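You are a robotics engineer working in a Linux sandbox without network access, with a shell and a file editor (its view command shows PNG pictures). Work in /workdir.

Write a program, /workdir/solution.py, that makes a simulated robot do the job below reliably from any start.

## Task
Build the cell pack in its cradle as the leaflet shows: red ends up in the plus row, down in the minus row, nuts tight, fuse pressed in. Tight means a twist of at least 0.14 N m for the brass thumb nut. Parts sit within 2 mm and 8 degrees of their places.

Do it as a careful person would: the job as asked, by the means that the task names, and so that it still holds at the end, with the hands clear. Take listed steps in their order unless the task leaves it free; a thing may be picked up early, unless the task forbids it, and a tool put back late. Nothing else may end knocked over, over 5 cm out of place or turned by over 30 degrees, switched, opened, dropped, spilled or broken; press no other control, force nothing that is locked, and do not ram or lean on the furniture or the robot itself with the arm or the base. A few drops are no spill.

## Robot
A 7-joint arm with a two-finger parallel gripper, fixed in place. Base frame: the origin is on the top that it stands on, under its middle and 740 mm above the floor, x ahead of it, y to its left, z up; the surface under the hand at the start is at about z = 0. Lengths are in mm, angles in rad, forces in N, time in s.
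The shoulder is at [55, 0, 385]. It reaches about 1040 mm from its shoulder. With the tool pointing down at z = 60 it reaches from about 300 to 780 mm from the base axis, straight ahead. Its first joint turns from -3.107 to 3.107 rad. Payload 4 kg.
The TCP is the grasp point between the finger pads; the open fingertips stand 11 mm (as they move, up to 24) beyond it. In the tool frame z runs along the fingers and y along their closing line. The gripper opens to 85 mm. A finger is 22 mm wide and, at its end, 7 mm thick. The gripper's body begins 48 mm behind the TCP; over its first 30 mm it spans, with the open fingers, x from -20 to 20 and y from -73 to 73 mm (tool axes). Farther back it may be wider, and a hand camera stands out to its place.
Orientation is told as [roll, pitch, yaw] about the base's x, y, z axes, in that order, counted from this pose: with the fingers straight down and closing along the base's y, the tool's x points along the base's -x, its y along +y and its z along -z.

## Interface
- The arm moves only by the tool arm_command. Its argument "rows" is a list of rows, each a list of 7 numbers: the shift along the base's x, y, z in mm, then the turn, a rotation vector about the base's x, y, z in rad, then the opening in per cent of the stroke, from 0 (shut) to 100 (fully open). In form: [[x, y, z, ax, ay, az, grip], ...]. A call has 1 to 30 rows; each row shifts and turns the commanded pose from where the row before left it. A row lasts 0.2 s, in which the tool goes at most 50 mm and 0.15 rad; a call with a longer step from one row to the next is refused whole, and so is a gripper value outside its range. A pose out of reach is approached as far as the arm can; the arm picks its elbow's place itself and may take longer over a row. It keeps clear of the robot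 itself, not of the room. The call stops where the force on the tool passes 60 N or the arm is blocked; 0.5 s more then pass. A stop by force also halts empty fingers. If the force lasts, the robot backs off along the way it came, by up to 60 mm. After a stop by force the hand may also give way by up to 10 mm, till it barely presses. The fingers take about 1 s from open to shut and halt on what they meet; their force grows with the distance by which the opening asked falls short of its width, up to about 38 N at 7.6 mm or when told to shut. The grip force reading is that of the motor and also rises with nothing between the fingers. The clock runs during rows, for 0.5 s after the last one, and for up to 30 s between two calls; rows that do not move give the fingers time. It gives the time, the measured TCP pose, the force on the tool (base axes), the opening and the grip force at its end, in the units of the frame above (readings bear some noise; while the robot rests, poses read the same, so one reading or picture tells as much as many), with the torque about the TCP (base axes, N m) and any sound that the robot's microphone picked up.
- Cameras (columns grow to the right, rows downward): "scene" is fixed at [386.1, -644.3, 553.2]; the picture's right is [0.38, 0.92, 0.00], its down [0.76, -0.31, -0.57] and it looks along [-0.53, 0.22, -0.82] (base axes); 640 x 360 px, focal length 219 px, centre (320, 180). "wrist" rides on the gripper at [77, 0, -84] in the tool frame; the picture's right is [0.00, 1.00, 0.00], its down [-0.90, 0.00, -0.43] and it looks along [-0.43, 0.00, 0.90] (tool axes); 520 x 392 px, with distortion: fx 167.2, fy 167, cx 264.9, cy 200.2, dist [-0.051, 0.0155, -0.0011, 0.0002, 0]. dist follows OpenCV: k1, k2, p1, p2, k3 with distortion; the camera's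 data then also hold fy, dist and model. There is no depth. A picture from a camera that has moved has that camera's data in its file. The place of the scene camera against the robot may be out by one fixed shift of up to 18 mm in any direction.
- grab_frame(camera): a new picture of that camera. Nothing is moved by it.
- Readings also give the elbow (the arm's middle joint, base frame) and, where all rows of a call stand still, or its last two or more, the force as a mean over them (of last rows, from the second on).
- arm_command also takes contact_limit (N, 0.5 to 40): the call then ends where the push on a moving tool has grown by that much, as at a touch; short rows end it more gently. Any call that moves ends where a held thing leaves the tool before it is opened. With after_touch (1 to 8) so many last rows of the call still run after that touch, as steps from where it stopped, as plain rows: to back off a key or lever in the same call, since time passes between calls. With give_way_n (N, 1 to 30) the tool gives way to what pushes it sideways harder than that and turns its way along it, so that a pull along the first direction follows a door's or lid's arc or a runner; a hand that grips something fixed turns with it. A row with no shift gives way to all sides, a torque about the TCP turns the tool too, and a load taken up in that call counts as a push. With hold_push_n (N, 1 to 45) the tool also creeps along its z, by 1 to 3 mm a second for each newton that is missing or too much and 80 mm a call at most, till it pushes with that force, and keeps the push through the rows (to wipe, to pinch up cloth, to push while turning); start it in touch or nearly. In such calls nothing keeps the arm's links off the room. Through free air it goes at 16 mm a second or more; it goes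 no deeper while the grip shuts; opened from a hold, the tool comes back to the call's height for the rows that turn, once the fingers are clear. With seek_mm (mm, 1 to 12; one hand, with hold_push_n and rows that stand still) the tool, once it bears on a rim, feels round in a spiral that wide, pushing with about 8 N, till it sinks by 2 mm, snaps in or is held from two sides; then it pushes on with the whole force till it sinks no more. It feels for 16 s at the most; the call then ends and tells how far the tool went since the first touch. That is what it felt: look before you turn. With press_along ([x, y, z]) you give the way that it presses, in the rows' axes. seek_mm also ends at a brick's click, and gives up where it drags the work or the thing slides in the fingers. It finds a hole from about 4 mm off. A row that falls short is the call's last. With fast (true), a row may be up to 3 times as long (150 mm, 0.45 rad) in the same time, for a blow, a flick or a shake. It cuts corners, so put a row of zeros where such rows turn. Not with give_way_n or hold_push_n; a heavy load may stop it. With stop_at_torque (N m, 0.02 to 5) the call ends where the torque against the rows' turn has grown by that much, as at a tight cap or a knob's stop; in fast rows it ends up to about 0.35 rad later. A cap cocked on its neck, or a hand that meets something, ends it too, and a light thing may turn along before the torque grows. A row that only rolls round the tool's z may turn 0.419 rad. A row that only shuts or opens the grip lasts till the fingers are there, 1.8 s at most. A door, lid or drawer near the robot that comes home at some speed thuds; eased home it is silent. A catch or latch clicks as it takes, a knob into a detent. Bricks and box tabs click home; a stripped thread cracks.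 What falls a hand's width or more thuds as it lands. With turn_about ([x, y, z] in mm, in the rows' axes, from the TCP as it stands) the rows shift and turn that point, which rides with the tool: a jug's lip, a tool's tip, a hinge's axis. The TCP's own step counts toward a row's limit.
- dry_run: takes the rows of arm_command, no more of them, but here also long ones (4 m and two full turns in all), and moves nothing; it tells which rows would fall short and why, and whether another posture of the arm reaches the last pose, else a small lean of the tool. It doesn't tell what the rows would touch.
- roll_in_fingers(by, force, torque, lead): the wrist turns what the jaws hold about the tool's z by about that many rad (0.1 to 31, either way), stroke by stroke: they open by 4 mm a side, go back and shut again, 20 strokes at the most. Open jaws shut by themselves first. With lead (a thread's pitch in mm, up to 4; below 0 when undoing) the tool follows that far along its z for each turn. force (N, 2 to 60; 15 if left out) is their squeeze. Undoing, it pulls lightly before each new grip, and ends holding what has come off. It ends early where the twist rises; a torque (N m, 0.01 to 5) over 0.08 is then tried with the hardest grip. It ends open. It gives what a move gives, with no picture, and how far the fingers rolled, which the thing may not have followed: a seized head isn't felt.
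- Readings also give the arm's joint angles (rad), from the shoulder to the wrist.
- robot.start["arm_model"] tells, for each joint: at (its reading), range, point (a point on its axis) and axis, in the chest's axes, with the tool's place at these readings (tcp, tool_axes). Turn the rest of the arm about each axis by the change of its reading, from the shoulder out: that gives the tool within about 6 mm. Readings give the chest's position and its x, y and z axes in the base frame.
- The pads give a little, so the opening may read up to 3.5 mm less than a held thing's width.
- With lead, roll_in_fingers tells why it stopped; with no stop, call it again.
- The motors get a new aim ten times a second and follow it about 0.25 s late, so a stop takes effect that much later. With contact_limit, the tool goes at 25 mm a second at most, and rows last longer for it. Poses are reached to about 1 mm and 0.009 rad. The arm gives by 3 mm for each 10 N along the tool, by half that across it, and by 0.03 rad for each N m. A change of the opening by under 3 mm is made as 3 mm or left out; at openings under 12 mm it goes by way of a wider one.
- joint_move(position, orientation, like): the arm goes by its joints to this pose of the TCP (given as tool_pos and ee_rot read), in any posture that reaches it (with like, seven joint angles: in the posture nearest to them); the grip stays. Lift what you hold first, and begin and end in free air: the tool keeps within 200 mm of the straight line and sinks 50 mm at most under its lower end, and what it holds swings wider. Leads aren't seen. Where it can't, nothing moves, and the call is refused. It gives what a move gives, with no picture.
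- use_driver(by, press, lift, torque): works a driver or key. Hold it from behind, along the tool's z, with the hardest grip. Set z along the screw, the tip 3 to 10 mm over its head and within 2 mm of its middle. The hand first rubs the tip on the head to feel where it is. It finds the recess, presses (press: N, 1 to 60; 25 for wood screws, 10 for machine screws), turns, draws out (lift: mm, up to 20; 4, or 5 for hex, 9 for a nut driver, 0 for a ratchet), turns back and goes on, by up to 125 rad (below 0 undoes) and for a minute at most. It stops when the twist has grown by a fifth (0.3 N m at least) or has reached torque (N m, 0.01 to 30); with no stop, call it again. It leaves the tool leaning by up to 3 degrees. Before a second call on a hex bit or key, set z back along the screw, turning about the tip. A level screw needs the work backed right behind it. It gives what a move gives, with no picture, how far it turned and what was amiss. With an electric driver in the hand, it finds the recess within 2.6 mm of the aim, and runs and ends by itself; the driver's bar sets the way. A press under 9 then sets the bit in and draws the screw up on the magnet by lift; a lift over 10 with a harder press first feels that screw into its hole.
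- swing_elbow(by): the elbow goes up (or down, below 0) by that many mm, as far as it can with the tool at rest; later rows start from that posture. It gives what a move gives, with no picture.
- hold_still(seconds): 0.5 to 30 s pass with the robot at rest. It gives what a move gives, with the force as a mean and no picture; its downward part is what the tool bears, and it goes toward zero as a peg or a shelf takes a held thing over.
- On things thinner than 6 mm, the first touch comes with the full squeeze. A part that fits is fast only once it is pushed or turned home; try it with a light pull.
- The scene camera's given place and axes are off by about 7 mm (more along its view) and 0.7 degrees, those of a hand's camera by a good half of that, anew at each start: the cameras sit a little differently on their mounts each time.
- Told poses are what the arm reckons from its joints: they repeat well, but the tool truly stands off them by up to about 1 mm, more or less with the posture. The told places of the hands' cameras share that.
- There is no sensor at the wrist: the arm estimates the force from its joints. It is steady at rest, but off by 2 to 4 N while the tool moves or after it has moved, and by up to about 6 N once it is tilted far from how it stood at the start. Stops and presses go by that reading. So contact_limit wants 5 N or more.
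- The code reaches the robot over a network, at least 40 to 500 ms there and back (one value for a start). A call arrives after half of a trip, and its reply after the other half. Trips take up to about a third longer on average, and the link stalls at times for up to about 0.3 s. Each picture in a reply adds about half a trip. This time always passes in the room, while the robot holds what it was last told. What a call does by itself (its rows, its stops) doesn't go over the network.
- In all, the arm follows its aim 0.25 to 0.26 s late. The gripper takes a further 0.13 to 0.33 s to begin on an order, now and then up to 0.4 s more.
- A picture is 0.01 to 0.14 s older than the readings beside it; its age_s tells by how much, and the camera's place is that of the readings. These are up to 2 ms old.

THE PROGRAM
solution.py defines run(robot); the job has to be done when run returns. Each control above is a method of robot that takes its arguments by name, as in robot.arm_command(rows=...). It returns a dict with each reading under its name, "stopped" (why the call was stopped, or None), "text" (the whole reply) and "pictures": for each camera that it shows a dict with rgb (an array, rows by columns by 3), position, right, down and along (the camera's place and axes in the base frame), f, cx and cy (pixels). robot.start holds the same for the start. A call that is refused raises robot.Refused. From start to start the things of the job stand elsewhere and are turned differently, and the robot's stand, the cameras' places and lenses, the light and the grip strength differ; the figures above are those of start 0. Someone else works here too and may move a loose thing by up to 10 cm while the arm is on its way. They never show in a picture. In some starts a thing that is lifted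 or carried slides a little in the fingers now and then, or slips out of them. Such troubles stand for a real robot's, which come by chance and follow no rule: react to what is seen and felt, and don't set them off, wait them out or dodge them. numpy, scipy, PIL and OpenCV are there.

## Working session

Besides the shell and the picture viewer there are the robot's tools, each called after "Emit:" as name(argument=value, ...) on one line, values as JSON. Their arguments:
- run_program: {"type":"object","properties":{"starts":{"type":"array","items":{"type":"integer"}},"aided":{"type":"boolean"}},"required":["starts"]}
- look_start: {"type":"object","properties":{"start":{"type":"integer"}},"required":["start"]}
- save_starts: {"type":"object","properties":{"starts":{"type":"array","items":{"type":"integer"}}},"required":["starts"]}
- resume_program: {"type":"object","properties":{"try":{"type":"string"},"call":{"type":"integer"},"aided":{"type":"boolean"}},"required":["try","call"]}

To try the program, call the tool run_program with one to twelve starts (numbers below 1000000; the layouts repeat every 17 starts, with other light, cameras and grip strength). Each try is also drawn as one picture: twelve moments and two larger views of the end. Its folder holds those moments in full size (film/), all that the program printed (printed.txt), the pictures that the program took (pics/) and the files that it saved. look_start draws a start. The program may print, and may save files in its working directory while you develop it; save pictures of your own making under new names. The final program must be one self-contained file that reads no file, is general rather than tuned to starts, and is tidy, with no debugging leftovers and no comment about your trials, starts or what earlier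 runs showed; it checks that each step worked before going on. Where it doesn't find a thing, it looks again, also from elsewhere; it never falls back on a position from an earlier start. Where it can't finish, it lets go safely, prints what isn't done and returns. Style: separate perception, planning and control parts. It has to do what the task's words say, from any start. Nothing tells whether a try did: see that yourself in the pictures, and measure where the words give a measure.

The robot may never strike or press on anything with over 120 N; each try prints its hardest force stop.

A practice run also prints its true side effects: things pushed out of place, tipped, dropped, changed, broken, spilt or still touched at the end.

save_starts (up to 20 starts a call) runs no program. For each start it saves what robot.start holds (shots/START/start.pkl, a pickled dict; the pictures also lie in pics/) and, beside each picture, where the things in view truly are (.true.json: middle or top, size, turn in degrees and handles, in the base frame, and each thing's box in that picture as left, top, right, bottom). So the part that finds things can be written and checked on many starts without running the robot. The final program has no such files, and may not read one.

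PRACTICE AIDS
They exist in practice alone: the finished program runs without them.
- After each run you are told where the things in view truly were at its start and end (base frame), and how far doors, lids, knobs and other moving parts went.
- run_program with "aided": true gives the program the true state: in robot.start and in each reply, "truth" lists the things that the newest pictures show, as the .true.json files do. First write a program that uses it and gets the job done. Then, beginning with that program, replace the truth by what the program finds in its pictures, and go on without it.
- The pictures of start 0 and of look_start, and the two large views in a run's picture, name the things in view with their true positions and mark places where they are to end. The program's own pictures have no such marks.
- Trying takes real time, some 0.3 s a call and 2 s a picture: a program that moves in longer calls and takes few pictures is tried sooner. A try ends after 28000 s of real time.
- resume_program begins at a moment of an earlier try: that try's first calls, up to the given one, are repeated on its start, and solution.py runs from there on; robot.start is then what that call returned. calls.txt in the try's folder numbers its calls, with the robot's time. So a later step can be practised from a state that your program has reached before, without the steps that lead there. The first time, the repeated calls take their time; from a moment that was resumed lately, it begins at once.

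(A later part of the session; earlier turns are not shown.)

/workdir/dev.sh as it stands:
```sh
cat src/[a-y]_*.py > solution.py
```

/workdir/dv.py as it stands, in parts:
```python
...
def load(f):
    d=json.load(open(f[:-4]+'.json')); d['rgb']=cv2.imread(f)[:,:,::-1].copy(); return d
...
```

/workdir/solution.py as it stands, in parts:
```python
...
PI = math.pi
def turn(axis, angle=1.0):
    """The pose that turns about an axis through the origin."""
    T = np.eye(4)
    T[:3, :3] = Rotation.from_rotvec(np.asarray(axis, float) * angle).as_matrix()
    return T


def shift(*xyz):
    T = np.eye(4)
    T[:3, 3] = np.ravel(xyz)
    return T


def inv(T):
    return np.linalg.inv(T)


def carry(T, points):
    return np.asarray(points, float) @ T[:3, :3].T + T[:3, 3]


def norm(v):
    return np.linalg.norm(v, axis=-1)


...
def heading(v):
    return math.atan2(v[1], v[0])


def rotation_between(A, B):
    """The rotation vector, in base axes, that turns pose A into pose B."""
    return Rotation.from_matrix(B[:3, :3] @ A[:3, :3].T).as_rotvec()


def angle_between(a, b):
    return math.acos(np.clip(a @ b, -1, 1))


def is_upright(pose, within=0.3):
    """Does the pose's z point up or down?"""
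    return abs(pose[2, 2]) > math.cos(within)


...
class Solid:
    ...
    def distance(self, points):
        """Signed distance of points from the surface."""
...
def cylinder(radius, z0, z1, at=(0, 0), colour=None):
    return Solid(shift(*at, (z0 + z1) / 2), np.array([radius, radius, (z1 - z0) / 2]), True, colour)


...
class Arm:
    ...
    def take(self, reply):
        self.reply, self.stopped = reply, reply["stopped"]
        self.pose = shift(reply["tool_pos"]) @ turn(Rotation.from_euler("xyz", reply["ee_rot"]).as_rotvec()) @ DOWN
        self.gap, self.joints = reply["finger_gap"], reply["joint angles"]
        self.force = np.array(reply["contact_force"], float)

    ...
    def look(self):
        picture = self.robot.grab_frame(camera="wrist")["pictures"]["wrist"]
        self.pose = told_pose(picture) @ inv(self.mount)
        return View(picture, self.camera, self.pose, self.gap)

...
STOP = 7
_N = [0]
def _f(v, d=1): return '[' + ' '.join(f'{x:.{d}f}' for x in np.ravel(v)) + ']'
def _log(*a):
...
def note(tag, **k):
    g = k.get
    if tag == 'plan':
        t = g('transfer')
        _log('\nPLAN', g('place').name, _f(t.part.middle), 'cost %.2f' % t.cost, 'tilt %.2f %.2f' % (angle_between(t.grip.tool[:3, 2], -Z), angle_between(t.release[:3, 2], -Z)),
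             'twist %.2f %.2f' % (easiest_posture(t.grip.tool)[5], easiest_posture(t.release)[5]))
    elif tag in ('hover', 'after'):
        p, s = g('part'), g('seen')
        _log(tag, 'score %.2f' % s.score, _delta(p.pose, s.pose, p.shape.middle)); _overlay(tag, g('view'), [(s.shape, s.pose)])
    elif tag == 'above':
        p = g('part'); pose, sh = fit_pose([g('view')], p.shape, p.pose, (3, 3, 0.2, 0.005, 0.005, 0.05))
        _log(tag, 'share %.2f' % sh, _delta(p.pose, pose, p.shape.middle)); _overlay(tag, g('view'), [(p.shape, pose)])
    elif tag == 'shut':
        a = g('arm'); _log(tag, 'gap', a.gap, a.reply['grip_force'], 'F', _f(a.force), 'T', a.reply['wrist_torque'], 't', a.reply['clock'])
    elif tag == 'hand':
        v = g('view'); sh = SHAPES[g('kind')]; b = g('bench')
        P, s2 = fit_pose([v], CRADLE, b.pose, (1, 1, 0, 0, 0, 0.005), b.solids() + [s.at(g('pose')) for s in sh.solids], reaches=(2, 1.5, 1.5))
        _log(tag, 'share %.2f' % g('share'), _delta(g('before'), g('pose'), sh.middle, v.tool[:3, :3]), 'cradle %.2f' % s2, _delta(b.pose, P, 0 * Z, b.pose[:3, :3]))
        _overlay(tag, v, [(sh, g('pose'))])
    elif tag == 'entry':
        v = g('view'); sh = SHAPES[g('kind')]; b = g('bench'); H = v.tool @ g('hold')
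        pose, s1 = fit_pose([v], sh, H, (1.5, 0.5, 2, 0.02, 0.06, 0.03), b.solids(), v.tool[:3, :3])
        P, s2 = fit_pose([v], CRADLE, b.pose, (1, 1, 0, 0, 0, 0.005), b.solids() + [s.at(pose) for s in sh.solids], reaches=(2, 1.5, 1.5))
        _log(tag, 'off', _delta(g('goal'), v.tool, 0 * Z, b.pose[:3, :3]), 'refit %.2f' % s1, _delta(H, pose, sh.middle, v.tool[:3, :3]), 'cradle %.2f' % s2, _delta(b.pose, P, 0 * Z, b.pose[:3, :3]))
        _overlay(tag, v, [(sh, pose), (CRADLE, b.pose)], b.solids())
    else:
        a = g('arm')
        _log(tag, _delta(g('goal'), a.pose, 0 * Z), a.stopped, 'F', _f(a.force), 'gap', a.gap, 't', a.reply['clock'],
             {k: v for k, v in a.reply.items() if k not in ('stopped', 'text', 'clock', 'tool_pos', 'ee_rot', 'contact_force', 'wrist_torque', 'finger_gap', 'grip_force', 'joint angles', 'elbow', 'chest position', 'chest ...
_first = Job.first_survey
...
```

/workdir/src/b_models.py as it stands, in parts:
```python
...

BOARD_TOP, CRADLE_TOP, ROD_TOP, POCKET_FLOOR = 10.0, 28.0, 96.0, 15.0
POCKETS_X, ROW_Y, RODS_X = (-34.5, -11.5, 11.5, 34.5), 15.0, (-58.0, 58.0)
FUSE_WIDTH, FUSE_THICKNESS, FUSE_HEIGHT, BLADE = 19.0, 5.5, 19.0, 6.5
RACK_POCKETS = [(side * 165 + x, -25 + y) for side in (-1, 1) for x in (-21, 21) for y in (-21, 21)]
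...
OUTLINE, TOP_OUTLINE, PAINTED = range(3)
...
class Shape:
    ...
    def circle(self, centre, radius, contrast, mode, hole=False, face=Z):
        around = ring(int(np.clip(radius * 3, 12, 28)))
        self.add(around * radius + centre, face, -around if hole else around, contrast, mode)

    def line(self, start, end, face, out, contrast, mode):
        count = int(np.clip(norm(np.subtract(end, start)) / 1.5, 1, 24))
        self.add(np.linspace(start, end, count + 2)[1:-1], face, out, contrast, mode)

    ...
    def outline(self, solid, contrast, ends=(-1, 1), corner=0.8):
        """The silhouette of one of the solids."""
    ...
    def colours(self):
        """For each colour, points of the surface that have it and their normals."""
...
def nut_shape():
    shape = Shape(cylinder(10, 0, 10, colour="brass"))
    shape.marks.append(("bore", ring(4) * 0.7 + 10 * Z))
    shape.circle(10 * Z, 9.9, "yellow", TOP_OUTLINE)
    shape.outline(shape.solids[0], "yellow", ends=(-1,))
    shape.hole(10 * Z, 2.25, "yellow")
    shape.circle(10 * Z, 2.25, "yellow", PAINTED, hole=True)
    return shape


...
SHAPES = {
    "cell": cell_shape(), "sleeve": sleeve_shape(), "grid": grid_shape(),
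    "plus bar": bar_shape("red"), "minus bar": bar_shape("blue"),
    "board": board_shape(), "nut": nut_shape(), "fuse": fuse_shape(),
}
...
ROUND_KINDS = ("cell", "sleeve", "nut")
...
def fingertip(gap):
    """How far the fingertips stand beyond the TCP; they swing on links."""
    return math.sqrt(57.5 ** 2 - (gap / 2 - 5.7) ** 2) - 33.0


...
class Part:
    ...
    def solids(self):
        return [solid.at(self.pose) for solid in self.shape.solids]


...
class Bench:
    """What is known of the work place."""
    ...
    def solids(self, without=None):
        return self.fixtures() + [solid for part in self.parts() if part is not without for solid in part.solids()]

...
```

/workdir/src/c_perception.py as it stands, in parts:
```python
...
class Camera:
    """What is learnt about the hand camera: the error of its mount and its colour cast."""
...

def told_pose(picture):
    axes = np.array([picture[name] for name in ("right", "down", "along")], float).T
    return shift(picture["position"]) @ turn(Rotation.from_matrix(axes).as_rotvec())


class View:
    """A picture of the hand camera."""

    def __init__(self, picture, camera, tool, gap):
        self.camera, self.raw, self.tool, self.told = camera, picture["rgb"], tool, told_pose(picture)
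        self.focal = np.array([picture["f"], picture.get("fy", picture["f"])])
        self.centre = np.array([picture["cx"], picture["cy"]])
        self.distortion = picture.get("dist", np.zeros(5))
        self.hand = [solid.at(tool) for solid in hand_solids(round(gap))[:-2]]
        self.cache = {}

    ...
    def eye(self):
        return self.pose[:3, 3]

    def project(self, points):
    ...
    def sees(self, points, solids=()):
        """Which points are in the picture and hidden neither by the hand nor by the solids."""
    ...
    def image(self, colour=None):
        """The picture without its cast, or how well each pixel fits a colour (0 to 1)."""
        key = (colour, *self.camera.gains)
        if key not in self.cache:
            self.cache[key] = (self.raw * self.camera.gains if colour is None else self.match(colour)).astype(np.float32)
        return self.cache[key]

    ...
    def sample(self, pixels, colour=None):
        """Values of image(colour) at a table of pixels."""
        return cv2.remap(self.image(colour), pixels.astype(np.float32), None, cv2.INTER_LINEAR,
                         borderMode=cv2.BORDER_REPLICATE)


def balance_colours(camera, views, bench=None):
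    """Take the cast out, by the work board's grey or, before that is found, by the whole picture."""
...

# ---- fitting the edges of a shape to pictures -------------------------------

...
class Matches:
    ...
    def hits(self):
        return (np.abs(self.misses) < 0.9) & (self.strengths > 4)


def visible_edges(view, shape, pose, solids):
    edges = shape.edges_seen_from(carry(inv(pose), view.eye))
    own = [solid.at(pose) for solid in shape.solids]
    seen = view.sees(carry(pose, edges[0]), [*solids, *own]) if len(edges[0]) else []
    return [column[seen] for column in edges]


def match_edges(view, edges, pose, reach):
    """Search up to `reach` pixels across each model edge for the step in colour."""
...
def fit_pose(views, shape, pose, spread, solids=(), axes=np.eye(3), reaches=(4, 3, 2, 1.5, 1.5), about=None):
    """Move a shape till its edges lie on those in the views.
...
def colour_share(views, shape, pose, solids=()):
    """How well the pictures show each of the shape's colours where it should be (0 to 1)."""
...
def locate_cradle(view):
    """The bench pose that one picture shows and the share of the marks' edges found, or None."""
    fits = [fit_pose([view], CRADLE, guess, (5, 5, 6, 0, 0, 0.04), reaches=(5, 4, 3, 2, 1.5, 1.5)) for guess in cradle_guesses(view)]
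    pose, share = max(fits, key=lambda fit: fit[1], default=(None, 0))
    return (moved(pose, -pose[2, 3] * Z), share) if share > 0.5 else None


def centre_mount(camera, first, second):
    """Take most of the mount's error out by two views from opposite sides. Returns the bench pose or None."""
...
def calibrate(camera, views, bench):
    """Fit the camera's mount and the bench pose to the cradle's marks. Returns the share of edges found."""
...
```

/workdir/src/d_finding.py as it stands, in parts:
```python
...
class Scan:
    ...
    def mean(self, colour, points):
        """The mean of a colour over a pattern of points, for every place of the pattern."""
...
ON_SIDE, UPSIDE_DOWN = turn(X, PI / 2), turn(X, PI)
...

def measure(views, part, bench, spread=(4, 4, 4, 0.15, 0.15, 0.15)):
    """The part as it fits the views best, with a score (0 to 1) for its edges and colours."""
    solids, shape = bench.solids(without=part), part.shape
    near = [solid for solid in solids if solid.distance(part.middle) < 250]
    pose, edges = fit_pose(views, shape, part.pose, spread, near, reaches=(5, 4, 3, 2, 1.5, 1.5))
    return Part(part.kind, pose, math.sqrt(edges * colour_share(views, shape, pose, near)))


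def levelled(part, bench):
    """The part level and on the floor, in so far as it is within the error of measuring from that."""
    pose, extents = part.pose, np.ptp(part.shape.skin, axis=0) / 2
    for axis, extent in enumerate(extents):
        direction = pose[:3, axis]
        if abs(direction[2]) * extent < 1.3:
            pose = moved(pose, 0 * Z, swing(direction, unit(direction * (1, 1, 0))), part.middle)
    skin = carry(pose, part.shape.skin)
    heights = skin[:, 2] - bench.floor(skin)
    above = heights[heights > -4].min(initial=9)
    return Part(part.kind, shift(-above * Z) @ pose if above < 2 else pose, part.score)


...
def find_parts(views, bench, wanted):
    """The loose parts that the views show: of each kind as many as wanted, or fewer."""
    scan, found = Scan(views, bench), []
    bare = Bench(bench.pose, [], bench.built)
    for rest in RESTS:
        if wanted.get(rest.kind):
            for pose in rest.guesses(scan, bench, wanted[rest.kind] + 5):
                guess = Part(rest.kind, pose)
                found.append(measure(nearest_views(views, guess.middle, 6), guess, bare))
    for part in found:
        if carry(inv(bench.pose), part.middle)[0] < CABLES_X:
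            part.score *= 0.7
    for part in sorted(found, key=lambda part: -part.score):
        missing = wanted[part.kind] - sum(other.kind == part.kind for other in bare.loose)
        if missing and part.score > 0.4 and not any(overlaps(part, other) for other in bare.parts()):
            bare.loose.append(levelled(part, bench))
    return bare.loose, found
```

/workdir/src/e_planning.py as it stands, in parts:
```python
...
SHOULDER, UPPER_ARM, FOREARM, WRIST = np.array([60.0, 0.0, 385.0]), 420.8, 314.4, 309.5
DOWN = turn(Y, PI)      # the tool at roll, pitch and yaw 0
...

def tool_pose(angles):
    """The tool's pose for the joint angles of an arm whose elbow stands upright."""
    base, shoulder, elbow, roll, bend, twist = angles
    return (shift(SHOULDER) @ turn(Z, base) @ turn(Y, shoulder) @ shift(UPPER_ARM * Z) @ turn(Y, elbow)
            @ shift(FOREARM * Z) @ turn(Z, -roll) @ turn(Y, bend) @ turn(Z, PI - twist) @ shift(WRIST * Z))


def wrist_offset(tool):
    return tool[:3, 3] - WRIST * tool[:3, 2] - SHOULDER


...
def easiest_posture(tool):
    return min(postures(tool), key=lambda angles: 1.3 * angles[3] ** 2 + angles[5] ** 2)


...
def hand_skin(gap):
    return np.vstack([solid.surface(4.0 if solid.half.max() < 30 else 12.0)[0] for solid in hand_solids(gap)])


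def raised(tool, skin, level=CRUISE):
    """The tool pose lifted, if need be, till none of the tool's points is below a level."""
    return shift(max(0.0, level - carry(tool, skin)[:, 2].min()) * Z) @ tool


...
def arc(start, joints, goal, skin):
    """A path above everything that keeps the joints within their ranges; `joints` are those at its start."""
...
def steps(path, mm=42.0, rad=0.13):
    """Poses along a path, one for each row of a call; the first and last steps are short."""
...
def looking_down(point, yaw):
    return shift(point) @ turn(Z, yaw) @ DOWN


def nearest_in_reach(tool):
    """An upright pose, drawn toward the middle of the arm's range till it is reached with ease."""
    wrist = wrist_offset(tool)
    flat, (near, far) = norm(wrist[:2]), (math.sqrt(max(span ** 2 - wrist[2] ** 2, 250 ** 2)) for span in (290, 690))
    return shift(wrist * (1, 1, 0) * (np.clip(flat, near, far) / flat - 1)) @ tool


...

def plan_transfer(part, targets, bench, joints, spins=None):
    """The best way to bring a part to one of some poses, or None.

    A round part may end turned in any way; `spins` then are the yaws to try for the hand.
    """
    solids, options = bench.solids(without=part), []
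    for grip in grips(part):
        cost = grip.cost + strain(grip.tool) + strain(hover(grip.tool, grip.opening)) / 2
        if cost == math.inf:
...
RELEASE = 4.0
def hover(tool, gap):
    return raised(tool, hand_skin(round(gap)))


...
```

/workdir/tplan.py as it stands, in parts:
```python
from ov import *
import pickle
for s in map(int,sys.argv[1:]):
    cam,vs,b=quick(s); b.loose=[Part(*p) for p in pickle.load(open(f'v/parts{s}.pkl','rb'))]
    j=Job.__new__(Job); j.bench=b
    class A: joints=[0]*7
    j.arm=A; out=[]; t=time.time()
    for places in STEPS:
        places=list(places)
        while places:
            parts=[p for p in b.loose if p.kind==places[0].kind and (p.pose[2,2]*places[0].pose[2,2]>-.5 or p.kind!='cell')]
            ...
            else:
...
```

View /workdir/v/a.png

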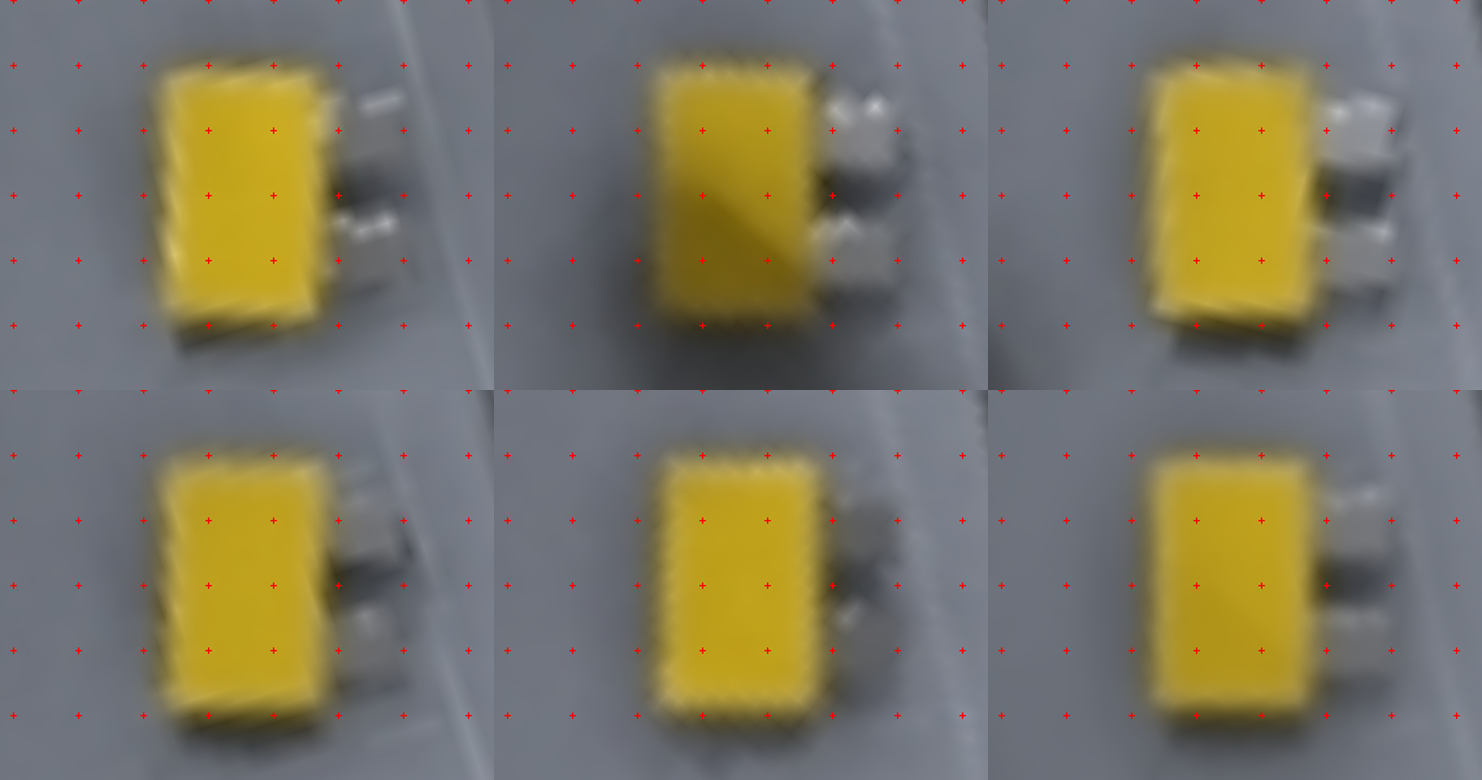

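```bash
cd /workdir && python3 - <<'E'
s=open('src/b_models.py').read()
s=s.replace("19.0, 5.5, 19.0, 6.5","19.0, 5.2, 18.5, 6.5").replace("10.0, 28.0, 96.0, 15.0","10.0, 28.0, 96.0, 16.0")
s=s.replace('''    shape.circle(10 * Z, 9.9, "yellow", TOP_OUTLINE)
    shape.outline(shape.solids[0], "yellow", ends=(-1,))
''','''    shape.circle(10 * Z, 9.6, "yellow", TOP_OUTLINE)
    shape.outline(cylinder(9.7, 0, 10), "yellow", ends=(-1,))
''')
open('src/b_models.py','w').write(s)

s=open('src/d_finding.py').read()
a=s.index('def measure('); b=s.index('def levelled(')
s=s[:a]+'''def blade_gap(views, pose):
    """How much darker the gap between a fuse's blades shows than the blades."""
    spots = carry(pose, [[(x, 0, z) for z in (1.5, 3, 4.5)] for x in (-4.6, 0, 4.6)])
    levels = np.mean([view.sample(view.project(spots)).mean((1, 2)) for view in views], 0)
    return min(levels[0], levels[2]) - levels[1]


def measure(views, part, bench, spread=None):
    """The part as it fits the views best, with a score (0 to 1) for its edges and colours."""
    shape, tilt = part.shape, min(0.15, part.shape.radius / 200)
    near = [solid for solid in bench.solids(without=part) if solid.distance(part.middle) < 250]
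    pose, edges = fit_pose(views, shape, part.pose, spread or (4, 4, 4, tilt, tilt, 0.15), near,
                           reaches=(5, 4, 3, 2, 1.5, 1.5))
    if part.kind == "fuse" and views and not spread:
        other_way = pose @ shift((BLADE + FUSE_HEIGHT) * Z) @ turn(Y, PI)
        pose = max(pose, other_way, key=lambda way: blade_gap(views, way))
    return Part(part.kind, pose, math.sqrt(edges * colour_share(views, shape, pose, near)))


def share_in_sight(view, part, bench):
    points = carry(part.pose, part.shape.skin[::7])
    return view.sees(points, bench.solids(without=part)).mean()


def measure_held(view, held, bench):
    """The part in the fingers (its pose is in the tool frame), and whether it has slid in them."""
    shape, pose = held.shape, view.tool @ held.pose
    grip_point = carry(inv(held.pose), (fingertip(view.gap) - 5) * Z)

    def fit(start, spread, reaches):
        return fit_pose([view], shape, start, spread, bench.solids(), view.tool[:3, :3], reaches, grip_point)
    best, share = fit(pose, (0.6, 0.6, 0.15, 0.003, 0.003, 0.01), (3, 2, 1.5, 1.5))
    slid = max((fit(shift(-drop * Z) @ pose, (1.5, 0.6, 2, 0.01, 0.08, 0.02), (6, 5, 4, 3, 2, 1.5, 1.5))
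                for drop in (0, 4, 8, 12)), key=lambda result: result[1])
    if slid[1] > share + 0.12:
        best, share = slid
    return Part(held.kind, inv(view.tool) @ best, share)


'''+s[b:]
s=s.replace("wanted[rest.kind] + 5)","wanted[rest.kind] + sum(part.kind == rest.kind for part in bare.built.values()) + 5)")
open('src/d_finding.py','w').write(s)
s=open('src/c_perception.py').read()
s=s.replace('self.camera, self.raw, self.tool, self.told = camera, picture["rgb"], tool, told_pose(picture)',
 '''self.camera, self.raw, self.tool, self.gap = camera, picture["rgb"], tool, gap
        axes = np.array([picture[name] for name in ("right", "down", "along")], float).T
        self.told = shift(picture["position"]) @ turn(Rotation.from_matrix(axes).as_rotvec())''')
a=s.index('def told_pose'); b=s.index('class View:')
s=s[:a]+s[b:]
open('src/c_perception.py','w').write(s)
E
cat > src/f_control.py <<'E'
# =============================================================================
# Control
# =============================================================================

class Trouble(Exception):
    """A step didn't work out as planned."""


class Arm:
    """The robot's controls, in terms of poses.

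    The arm stops up to a millimetre off its commanded pose, now one way and now
    another. So moves start from `aim`, a running mean of where it stands.
    """
    STROKE = 85.0

    def __init__(self, robot):
        self.robot, self.camera = robot, Camera()
        self.opening = self.STROKE
        self.held = None    # the part in the fingers, with its pose in the tool frame
        self.take(robot.start)

    def take(self, reply, commanded=None):
        self.reply, self.stopped = reply, reply["stopped"]
        self.pose = shift(reply["tool_pos"]) @ turn(Rotation.from_euler("xyz", reply["ee_rot"]).as_rotvec()) @ DOWN
        self.gap, self.joints = reply["finger_gap"], reply["joint angles"]
        if commanded is None or self.stopped or norm((commanded - self.pose)[:3, 3]) > 4:
            self.aim, self.readings = self.pose, 1
        else:
            self.readings = min(self.readings + 1, 4)
            self.aim = line(commanded, self.pose)(1 / self.readings)

    @property
    def height(self):
        return self.pose[2, 3]

    @property
    def skin(self):
        """Points on the hand and on what it holds, in the tool frame."""
        skins = [hand_skin(round(gap)) for gap in (self.gap, max(self.gap, self.opening))]
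        return np.vstack(skins + ([carry(self.held.pose, self.held.shape.skin)] if self.held else []))

    def look(self):
        picture = self.robot.grab_frame(camera="wrist")["pictures"]["wrist"]
        return View(picture, self.camera, self.pose, self.gap)

    def follow(self, poses, still=0, **options):
        """Go through poses and then stand still for some rows. False if the arm was stopped."""
        poses = poses + [poses[-1] if poses else self.aim] * still
        grip = 100 * self.opening / self.STROKE
        yields = "hold_push_n" in options or "give_way_n" in options
        for first in range(0, len(poses), 30):
            part = poses[first:first + 30]
            rows = [np.r_[(b - a)[:3, 3], rotation_between(a, b), grip].round(5).tolist()
                    for a, b in itertools.pairwise([self.aim, *part])]
            self.take(self.robot.arm_command(rows=rows, **options), None if yields else part[-1])
            if self.stopped:
                return False
        return True

    def go(self, goal, mm=30.0, **options):
        return self.follow(steps(line(self.aim, goal), mm), **options)

    def lower(self, height, mm, force):
        """Go straight down to a height of the TCP. False if the tool met something first."""
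        return self.go(shift((height - self.aim[2, 3]) * Z) @ self.aim, mm, contact_limit=force)

    def press(self, force, rows, **options):
        self.follow([], still=rows, hold_push_n=force, press_along=[0, 0, -1], **options)

    def rise(self):
        self.go(raised(self.aim, self.skin), 20.0)

    def travel(self, goal):
        """Go up, across and down to a pose."""
        skin = self.skin
        start, end = raised(self.aim, skin), raised(goal, skin)
        poses = steps(line(self.aim, start), 25.0) + steps(arc(start, self.joints, end, skin)) + steps(line(end, goal), 25.0)
        if not self.follow(poses, still=1):
            raise Trouble(f"the arm was stopped on its way ({self.stopped})")
        if norm((goal - self.pose)[:3, 3]) > 5:
            raise Trouble("a pose is out of reach")

    def set_opening(self, opening):
        self.opening = opening
        self.follow([], still=2)
E
cat > src/g_job.py <<'E'
# =============================================================================
# The job
# =============================================================================

@dataclass(eq=False)
class Place:
    name: str
    kind: str
    pose: np.ndarray    # in the bench frame
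    entry: float        # how far above its seat the part meets what it goes into

    def targets(self, bench):
        """The poses that are all the same for the part."""
        middle = SHAPES[self.kind].middle
        alike = {"sleeve": [UPSIDE_DOWN], "cell": [], "nut": [], "board": []}.get(self.kind, [turn(Z, PI)])
        return [bench.pose @ self.pose @ shift(middle) @ T @ shift(-middle) for T in [np.eye(4), *alike]]


STEPS = [
    [Place(f"plus cell {n + 1}", "cell", shift(x, -ROW_Y, POCKET_FLOOR), 12) for n, x in enumerate(POCKETS_X)],
    [Place(f"minus cell {n + 1}", "cell", shift(x, ROW_Y, POCKET_FLOOR + 65) @ UPSIDE_DOWN, 12) for n, x in enumerate(POCKETS_X)],
    [Place(f"sleeve {n + 1}", "sleeve", shift(x, 0, CRADLE_TOP), 68) for n, x in enumerate(RODS_X)],
    [Place("grid", "grid", shift(0, 0, 72), 24)],
    [Place("plus bar", "plus bar", shift(0, -ROW_Y, 81), 4), Place("minus bar", "minus bar", shift(0, ROW_Y, 81), 4)],
    [Place("board", "board", shift(0, 0, 84), 12)],
    [Place(f"nut {n + 1}", "nut", shift(x, 0, 87), 9) for n, x in enumerate(RODS_X)],
    [Place("fuse", "fuse", shift(0, 0, 95 - BLADE), BLADE)],
]
PLACES = [place for step in STEPS for place in step]


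class Job:
    def __init__(self, robot):
        self.arm = Arm(robot)
        self.bench = None

    # ---- looking round ----

    def view_from(self, x, y, z, side):
        """A picture from over a point of the bench, looking toward its +y (side 1) or -y (side -1)."""
        self.arm.travel(nearest_in_reach(self.bench.pose @ looking_down((x, y, z), side * PI / 2)))
        return self.arm.look()

    def views_round(self, point):
        """Pictures of a point from three sides, as near as is safe."""
        azimuth, views = heading(point - SHOULDER), []
        for twist in sorted((-1.7, 0.0, 1.7), reverse=self.arm.joints[6] > 0):
            tool = looking_down(point * (1, 1, 0), azimuth + PI + twist)
            self.arm.travel(nearest_in_reach(raised(tool, self.arm.skin)))
            views.append(self.arm.look())
        return views

    def find_cradle(self):
        arm = self.arm
        azimuth = heading(wrist_offset(arm.pose))
        for angle in (0.6 * azimuth, 0.7, -1.1, 0.0, 1.5, -1.9):
            arm.travel(turn(Z, angle) @ looking_down((440, 0, 330), PI))
            view = arm.look()
            balance_colours(arm.camera, [view])
            found = locate_cradle(view)
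            if found:
                self.bench = Bench(found[0])
                found = locate_cradle(self.view_from(0, 0, 200, -1))
            if found:
                self.bench = Bench(found[0])
                return
        raise Trouble("the cradle is nowhere to be seen")

    def first_survey(self):
        camera, bench = self.arm.camera, self.bench
        near = [self.view_from(x, 0, 135, -1) for x in (55, -55)]
        views = [self.view_from(x, 30, 190, -1) for x in (-230, -70, 90, 250)]
        views += [self.view_from(x, 20, 190, 1) for x in (250, 90, -70, -230)]
        near += [self.view_from(x, 0, 135, 1) for x in (-55, 55)]
        views += near
        balance_colours(camera, views, bench)
        bench.pose = centre_mount(camera, near[0], near[2])
        if calibrate(camera, views, bench) < 0.7:
            raise Trouble("the cradle's marks don't fit")
        self.list_parts(views)

    def survey(self):
        self.arm.rise()
        self.arm.opening = Arm.STROKE
        views = [self.view_from(x, 30, 190, -1) for x in (-230, -70, 90, 250)]
        views += [self.view_from(x, 20, 190, 1) for x in (250, 90, -70, -230)]
        self.list_parts(views)

    def list_parts(self, views):
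        wanted = Counter(place.kind for place in PLACES if place.name not in self.bench.built)
        self.bench.loose = find_parts(views, self.bench, wanted)[0]

    def inspect(self, part):
        """Measure a part closely, unless it is a round one that stands upright."""
        if part.kind in ROUND_KINDS and is_upright(part.pose, 0.02):
            return
        self.arm.opening = Arm.STROKE
        views = self.views_round(part.middle)
        seen = measure(views, part, self.bench)
        note("inspect", part=part, seen=seen, views=views)
        if seen.score < 0.4:
            raise Trouble(f"the {part.kind} isn't where it was")
        part.pose = levelled(seen, self.bench).pose

    # ---- moving a part ----

    def plan(self, part, places):
        bench = self.bench
        yaw = heading(bench.pose[:3, 1])
        spins = yaw + (np.arange(2) * PI if part.kind != "nut" else np.arange(8) * PI / 4)
        for place in places:
            transfer = plan_transfer(part, place.targets(bench), bench, self.arm.joints, spins)
            if transfer:
                return place, transfer
        return None, None

    def pick(self, transfer):
        arm, bench, part, grip = self.arm, self.bench, transfer.part, transfer.grip
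        arm.opening = grip.opening
        arm.travel(hover(shift(grip.approach * 25) @ grip.tool, grip.opening))
        view = arm.look()
        seen = measure([view], part, bench, (3, 3, 0.1, 0.002, 0.002, 0.05))
        note("hover", part=part, seen=seen, view=view)
        if seen.score < 0.35:
            raise Trouble(f"the {part.kind} isn't where it was")
        if part.kind in ROUND_KINDS and is_upright(part.pose):
            seen.pose = shift(seen.middle - part.middle) @ part.pose
        tool = seen.pose @ inv(part.pose) @ grip.tool
        part.pose = seen.pose
        above = shift(grip.approach * 25) @ tool
        if not arm.follow(steps(line(arm.aim, above), 10.0) + steps(line(above, tool), 4.0), contact_limit=9):
            if norm((tool - arm.pose)[:3, 3]) > 2:
                raise Trouble("the fingers met something")
        arm.set_opening(0)
        note("shut", arm=arm, grip=grip, goal=tool)
        if not grip.width - 4 < arm.gap < grip.width + 2:
            raise Trouble(f"the fingers didn't get the {part.kind}")
        bench.loose.remove(part)
        hold = inv(arm.pose) @ part.pose
        arm.held = Part(part.kind, shift(-carry(hold, part.shape.middle)[1] * Y) @ hold)

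    def line_up(self, target, entry):
        """Bring the held part just over a target. Returns the tool's pose with the part at the target."""
        arm = self.arm
        arm.travel(raised(tool_for(arm.held, target), arm.skin, ROD_TOP + 8))
        view, before = arm.look(), arm.held
        arm.held = measure_held(view, before, self.bench)
        note("hand", view=view, before=before, held=arm.held, bench=self.bench)
        tool = tool_for(arm.held, target)
        arm.go(shift((entry + 8) * Z) @ tool, 15.0)
        arm.go(shift((entry + 3) * Z) @ tool, 15.0)
        return tool

    def insert(self, place, target):
        arm = self.arm
        tool = self.line_up(target, place.entry)
        seat = tool[2, 3]
        arm.lower(seat + max(place.entry - 12, -3), 1.5, 12)
        note("touch", arm=arm, goal=tool)
        for options in ({"give_way_n": 3}, {"seek_mm": 2.5}, {"give_way_n": 3}):
            if not arm.stopped and arm.height > seat + 1.5:
                arm.lower(seat - 3, 3.0, 12)
                note("down", arm=arm, goal=tool)
            if arm.height > seat + 1.5:
                arm.press(12, 5, **options)
                arm.stopped = None
                note(f"press {options}", arm=arm, goal=tool)

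    def screw(self, place, target):
        arm = self.arm
        tool = self.line_up(target, place.entry)
        arm.lower(tool[2, 3], 1.0, 6)
        note("touch", arm=arm, goal=tool)
        for _ in range(8):
            arm.take(arm.robot.roll_in_fingers(by=8, force=15, torque=0.2, lead=0.8))
            note("roll", arm=arm, goal=tool)
            if arm.stopped:
                break

    def release(self):
        arm = self.arm
        arm.set_opening(arm.gap + RELEASE + 1)
        arm.held = None
        arm.rise()

    def confirm(self, place, target):
        built = Part(place.kind, target)
        view = self.arm.look()
        note("after", view=view, part=built, seen=measure([view], built, self.bench, (1, 1, 0.5, 0.01, 0.01, 0.02)))
        self.bench.built[place.name] = built

    def do_step(self, places):
        bench = self.bench
        for _ in range(len(places) + 3):
            places = [place for place in places if place.name not in bench.built]
            if not places:
                return
            note("checkpoint", job=self, name=places[0].name)
            parts = [part for part in bench.loose if part.kind == places[0].kind
                     and (part.pose[:3, 2] @ places[0].pose[:3, 2] > -0.5 or part.kind != "cell")]
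            if not parts:
                raise Trouble("nothing found")
            part = min(parts, key=lambda part: round(abs(part.pose[2, 2]), 1))
            try:
                self.inspect(part)
                place, transfer = self.plan(part, [place for place in places if place.kind == part.kind])
                if not transfer:
                    raise RuntimeError("no plan")
                note("plan", place=place, transfer=transfer)
                self.pick(transfer)
                (self.screw if part.kind == "nut" else self.insert)(place, transfer.target)
                self.release()
                self.confirm(place, transfer.target)
            except Trouble as trouble:
                note("trouble", trouble=trouble, arm=self.arm)
                self.release()
                self.survey()


def run(robot):
    job = Job(robot)
    try:
        job.find_cradle()
        job.first_survey()
        for places in STEPS:
            job.do_step(places)
    except Trouble as trouble:
        print("Not done:", trouble)
E
cat >> src/e_planning.py <<'E'


def tool_for(held, target):
    """The tool's pose that brings the held part to a target; a round part may end turned about its axis."""
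    return target @ inv(held.pose)
E
cat > src/y_dev.py <<'E'
# ---- dev only ----
import pickle, base64
_N = [0]; _CALLS = [0]; _STATE = None; _STOP = None
def _f(v, d=1): return '[' + ' '.join(f'{x:.{d}f}' for x in np.ravel(v)) + ']'
def _log(*a):
    with open('log.txt', 'a') as f: print(*a, file=f)
def _overlay(tag, v, items, solids=(), out=360):
    sh, pose = items[0]
    u = v.project(carry(pose, sh.middle)); r = max(np.abs(v.project(carry(pose, sh.skin)) - u).max() + 10, 30)
    k = out / (2 * r); M = np.array([[k, 0, out / 2 - k * u[0]], [0, k, out / 2 - k * u[1]]])
    im = cv2.warpAffine(np.clip(v.image(), 0, 255).astype(np.uint8)[:, :, ::-1].copy(), M, (out, out), flags=cv2.INTER_CUBIC)
    for sh, pose in items:
        e = visible_edges(v, sh, pose, solids)
        if len(e[0]):
            mt = match_edges(v, e, pose, 1.5)
            for p, h in zip(v.project(mt.points), mt.hits()):
                cv2.circle(im, tuple(np.round((k * (p - u) + out / 2) * 4).astype(int)), 4, (0, 255, 0) if h else (255, 0, 255), -1, cv2.LINE_AA, 2)
    cv2.imwrite(f'ov{v.number:04d}_{tag}.png', im)
def _delta(A, B, about, axes=np.eye(3)):
    return _f((carry(B, about) - carry(A, about)) @ axes, 1) + _f(rotation_between(A, B) @ axes * 1000, 0)
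_SKIP = ('stopped', 'text', 'clock', 'tool_pos', 'ee_rot', 'contact_force', 'wrist_torque', 'finger_gap', 'grip_force', 'joint angles', 'elbow', 'chest position', 'chest axes', 'truth', 'pictures', "joints allow a turn about the tool's z of")
def _say(a):
    r = a.reply
    return ' '.join(map(str, [(a.stopped or '')[:90].replace('the force on the tool changed by as much as was asked; the commanded pose', 'CONTACT|').split('|')[0], 'F' + _f(r['contact_force']), 'Tz', r['wrist_torque'][2], 'gap', a.gap, 't', r['clock'], '#%d' % _CALLS[0],
            {k: v for k, v in r.items() if k not in _SKIP and not k.startswith('stopped')} or '']))
def note(tag, **k):
    g = k.get
    if tag == 'checkpoint':
        j = g('job'); a = j.arm
        st = dict(pose=j.bench.pose, loose=[(p.kind, p.pose, p.score) for p in j.bench.loose], built={n: (p.kind, p.pose) for n, p in j.bench.built.items()}, mount=a.camera.mount_error, gains=a.camera.gains, opening=a.opening, call=_CALLS[0], name=g('name'))
        with open('states.pkl', 'ab') as f: pickle.dump(st, f)
        if _STOP and g('name').startswith(_STOP): raise SystemExit
    elif tag == 'plan':
        t = g('transfer')
        _log('\nPLAN', g('place').name if g('place') else 'staging ' + t.part.kind, _f(t.part.middle), 'cost %.2f' % t.cost, 'tilt %.2f %.2f' % (angle_between(t.grip.tool[:3, 2], -Z), angle_between(t.release[:3, 2], -Z)),
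             'twist %.2f %.2f' % (easiest_posture(t.grip.tool)[5], easiest_posture(t.release)[5]), '#%d' % _CALLS[0])
    elif tag in ('hover', 'after', 'inspect'):
        p, s = g('part'), g('seen')
        _log(tag, 'score %.2f' % s.score, _delta(p.pose, s.pose, p.shape.middle))
        for v in g('views') or [g('view')]: _overlay(tag, v, [(s.shape, s.pose)])
    elif tag == 'hand':
        v = g('view'); h = g('held')
        _log(tag, 'share %.2f' % h.score, _delta(g('before').pose, h.pose, h.shape.middle), '#%d' % _CALLS[0])
        _overlay(tag, v, [(h.shape, v.tool @ h.pose)])
    elif tag == 'trouble':
        _log('TROUBLE', g('trouble'), _f(g('arm').pose[:3, 3]), _say(g('arm')))
    elif g('goal') is not None:
        _log(tag, _delta(g('goal'), g('arm').pose, 0 * Z), _say(g('arm')))
    else:
        _log(tag, k)
class _Counting:
    def __init__(self, robot): self._r = robot
    def __getattr__(self, n):
        x = getattr(self._r, n)
        if n in ('start', 'Refused'): return x
        def call(**k):
            r = x(**k); _CALLS[0] += 1
            if n != 'grab_frame':
                with open('replies.txt', 'a') as f: print(_CALLS[0], n, {a: (b if a != 'rows' else len(b)) for a, b in k.items()}, {a: b for a, b in r.items() if a not in ('text', 'truth', 'pictures', 'chest axes', 'chest position')}, file=f)
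                for key in r:
                    if 'sound' in key or 'heard' in key: _log('  SOUND', r[key], '#%d' % _CALLS[0])
            return r
        return call
_look = Arm.look
def _lk(self):
    v = _look(self); v.number = _CALLS[0]
    with open('views.pkl', 'ab') as f: pickle.dump((v.number, v.told, v.tool, v.gap), f)
    return v
Arm.look = _lk
_lp = Job.list_parts
def _lparts(self, views):
    _lp(self, views)
    _log('LIST t', self.arm.reply['clock'], ' '.join('%s%s%d' % (p.kind[:2], _f(p.middle, 0), p.score * 100) for p in self.bench.loose))
Job.list_parts = _lparts
_run = run
def run(robot):
    robot = _Counting(robot)
    if _STATE:
        st = pickle.loads(base64.b64decode(_STATE)); _CALLS[0] = st['call']
        def restore(self):
            self.bench = Bench(st['pose'], [Part(*p) for p in st['loose']], {n: Part(*p) for n, p in st['built'].items()})
            self.arm.camera.mount_error, self.arm.camera.gains, self.arm.opening = st['mount'], st['gains'], st['opening']
        Job.find_cradle = restore; Job.first_survey = lambda self: None
        if 'tool_pos' not in robot.start:
            robot._r.start.update(robot._r.hold_still(seconds=0.5)); _CALLS[0] += 1
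    try: _run(robot)
    except SystemExit: pass
E
cat > res.py <<'E'
# usage: res.py RUN NAME [STOP] [extra.py]: builds solution.py that resumes at the checkpoint
import sys,pickle,base64,glob
f=open(glob.glob(f'runs/{sys.argv[1]}*')[0]+'/states.pkl','rb'); S=[]
try:
    while 1: S.append(pickle.load(f))
except EOFError: pass
c=[s for s in S if s['name']==sys.argv[2] or str(s['call'])==sys.argv[2]]
if not c: print([(s['name'],s['call']) for s in S]); sys.exit()
s=c[0]; src=''.join(open(g).read() for g in sorted(glob.glob('src/[a-y]_*.py')))
src+=f"\n_STATE={base64.b64encode(pickle.dumps(s))!r}\n"
if len(sys.argv)>3 and sys.argv[3]!='-': src+=f"_STOP={sys.argv[3]!r}\n"
if len(sys.argv)>4: src+=open(sys.argv[4]).read()
open('solution.py','w').write(src); print('call',s['call'])
E
OMP_NUM_THREADS=1 python3 t3.py | cut -d' ' -f1,3,8,9; python3 tplan.py 5; sh dev.sh
```

```text
0 sl:82,80|34 nu:92,79|0 fu:87?|87
1 sl:81,80|36 nu:85,85|0 fu:65?|60
2 sl:87,85|43 nu:86,85|0 fu:84?|67
3 sl:77,50|39 nu:87,85|0 fu:73?|73
4 sl:82,81|39 nu:91,89|0 fu:89?|84
5 sl:89,89|42 nu:91,88|31 fu:88?|88
6 sl:84,70|47 nu:84?,80?|0 fu:88?|49
7 sl:85,79|41 nu:92,89|33 fu:90?|53
8 sl:76,73|39 nu:90,87|30 fu:86?|86
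9 sl:78,71|26 nu:81,72|24 fu:87?|56
10 sl:88,78|31 nu:89,88|0 fu:84?|52
11 sl:78,75|38 nu:90,80|0 fu:84?|72
12 sl:84,79|40 nu:88,86|0 fu:85?|53
13 sl:80,71|29 nu:90,73|0 fu:77?|54
14 sl:83,78|34 nu:85,84|26 fu:86?|78
15 sl:90,85|50 nu:90,89|0 fu:77?|55
16 sl:87,57|44 nu:87,76|0 fu:90?|68
5 c1.5(16/16) c0.5 c0.5 c0.5 c1.2(8/8) c0.7 c1.2(7/8) c0.7 s0.6 s0.7 g1.3(4/0) p1.8 m1.7 b0.8 n0.8 n0.8 fuse:NONE 11s
```

```bash
cd /workdir && ls && wc -l src/*.py
```

```text
build.sh
crop.py
dev.sh
ds.py
dv.py
exp1.py
lib0.py
m1.py
m2.py
meas.py
mont.py
ov.py
par.pkl
par2.pkl
pics
res.py
runs
shots
solution.py
src
start0
t1.py
t2.py
t3.py
tplan.py
v
  163 src/a_geometry.py
  296 src/b_models.py
  305 src/c_perception.py
  176 src/d_finding.py
  251 src/e_planning.py
   86 src/f_control.py
  228 src/g_job.py
   87 src/y_dev.py
 1592 total
```

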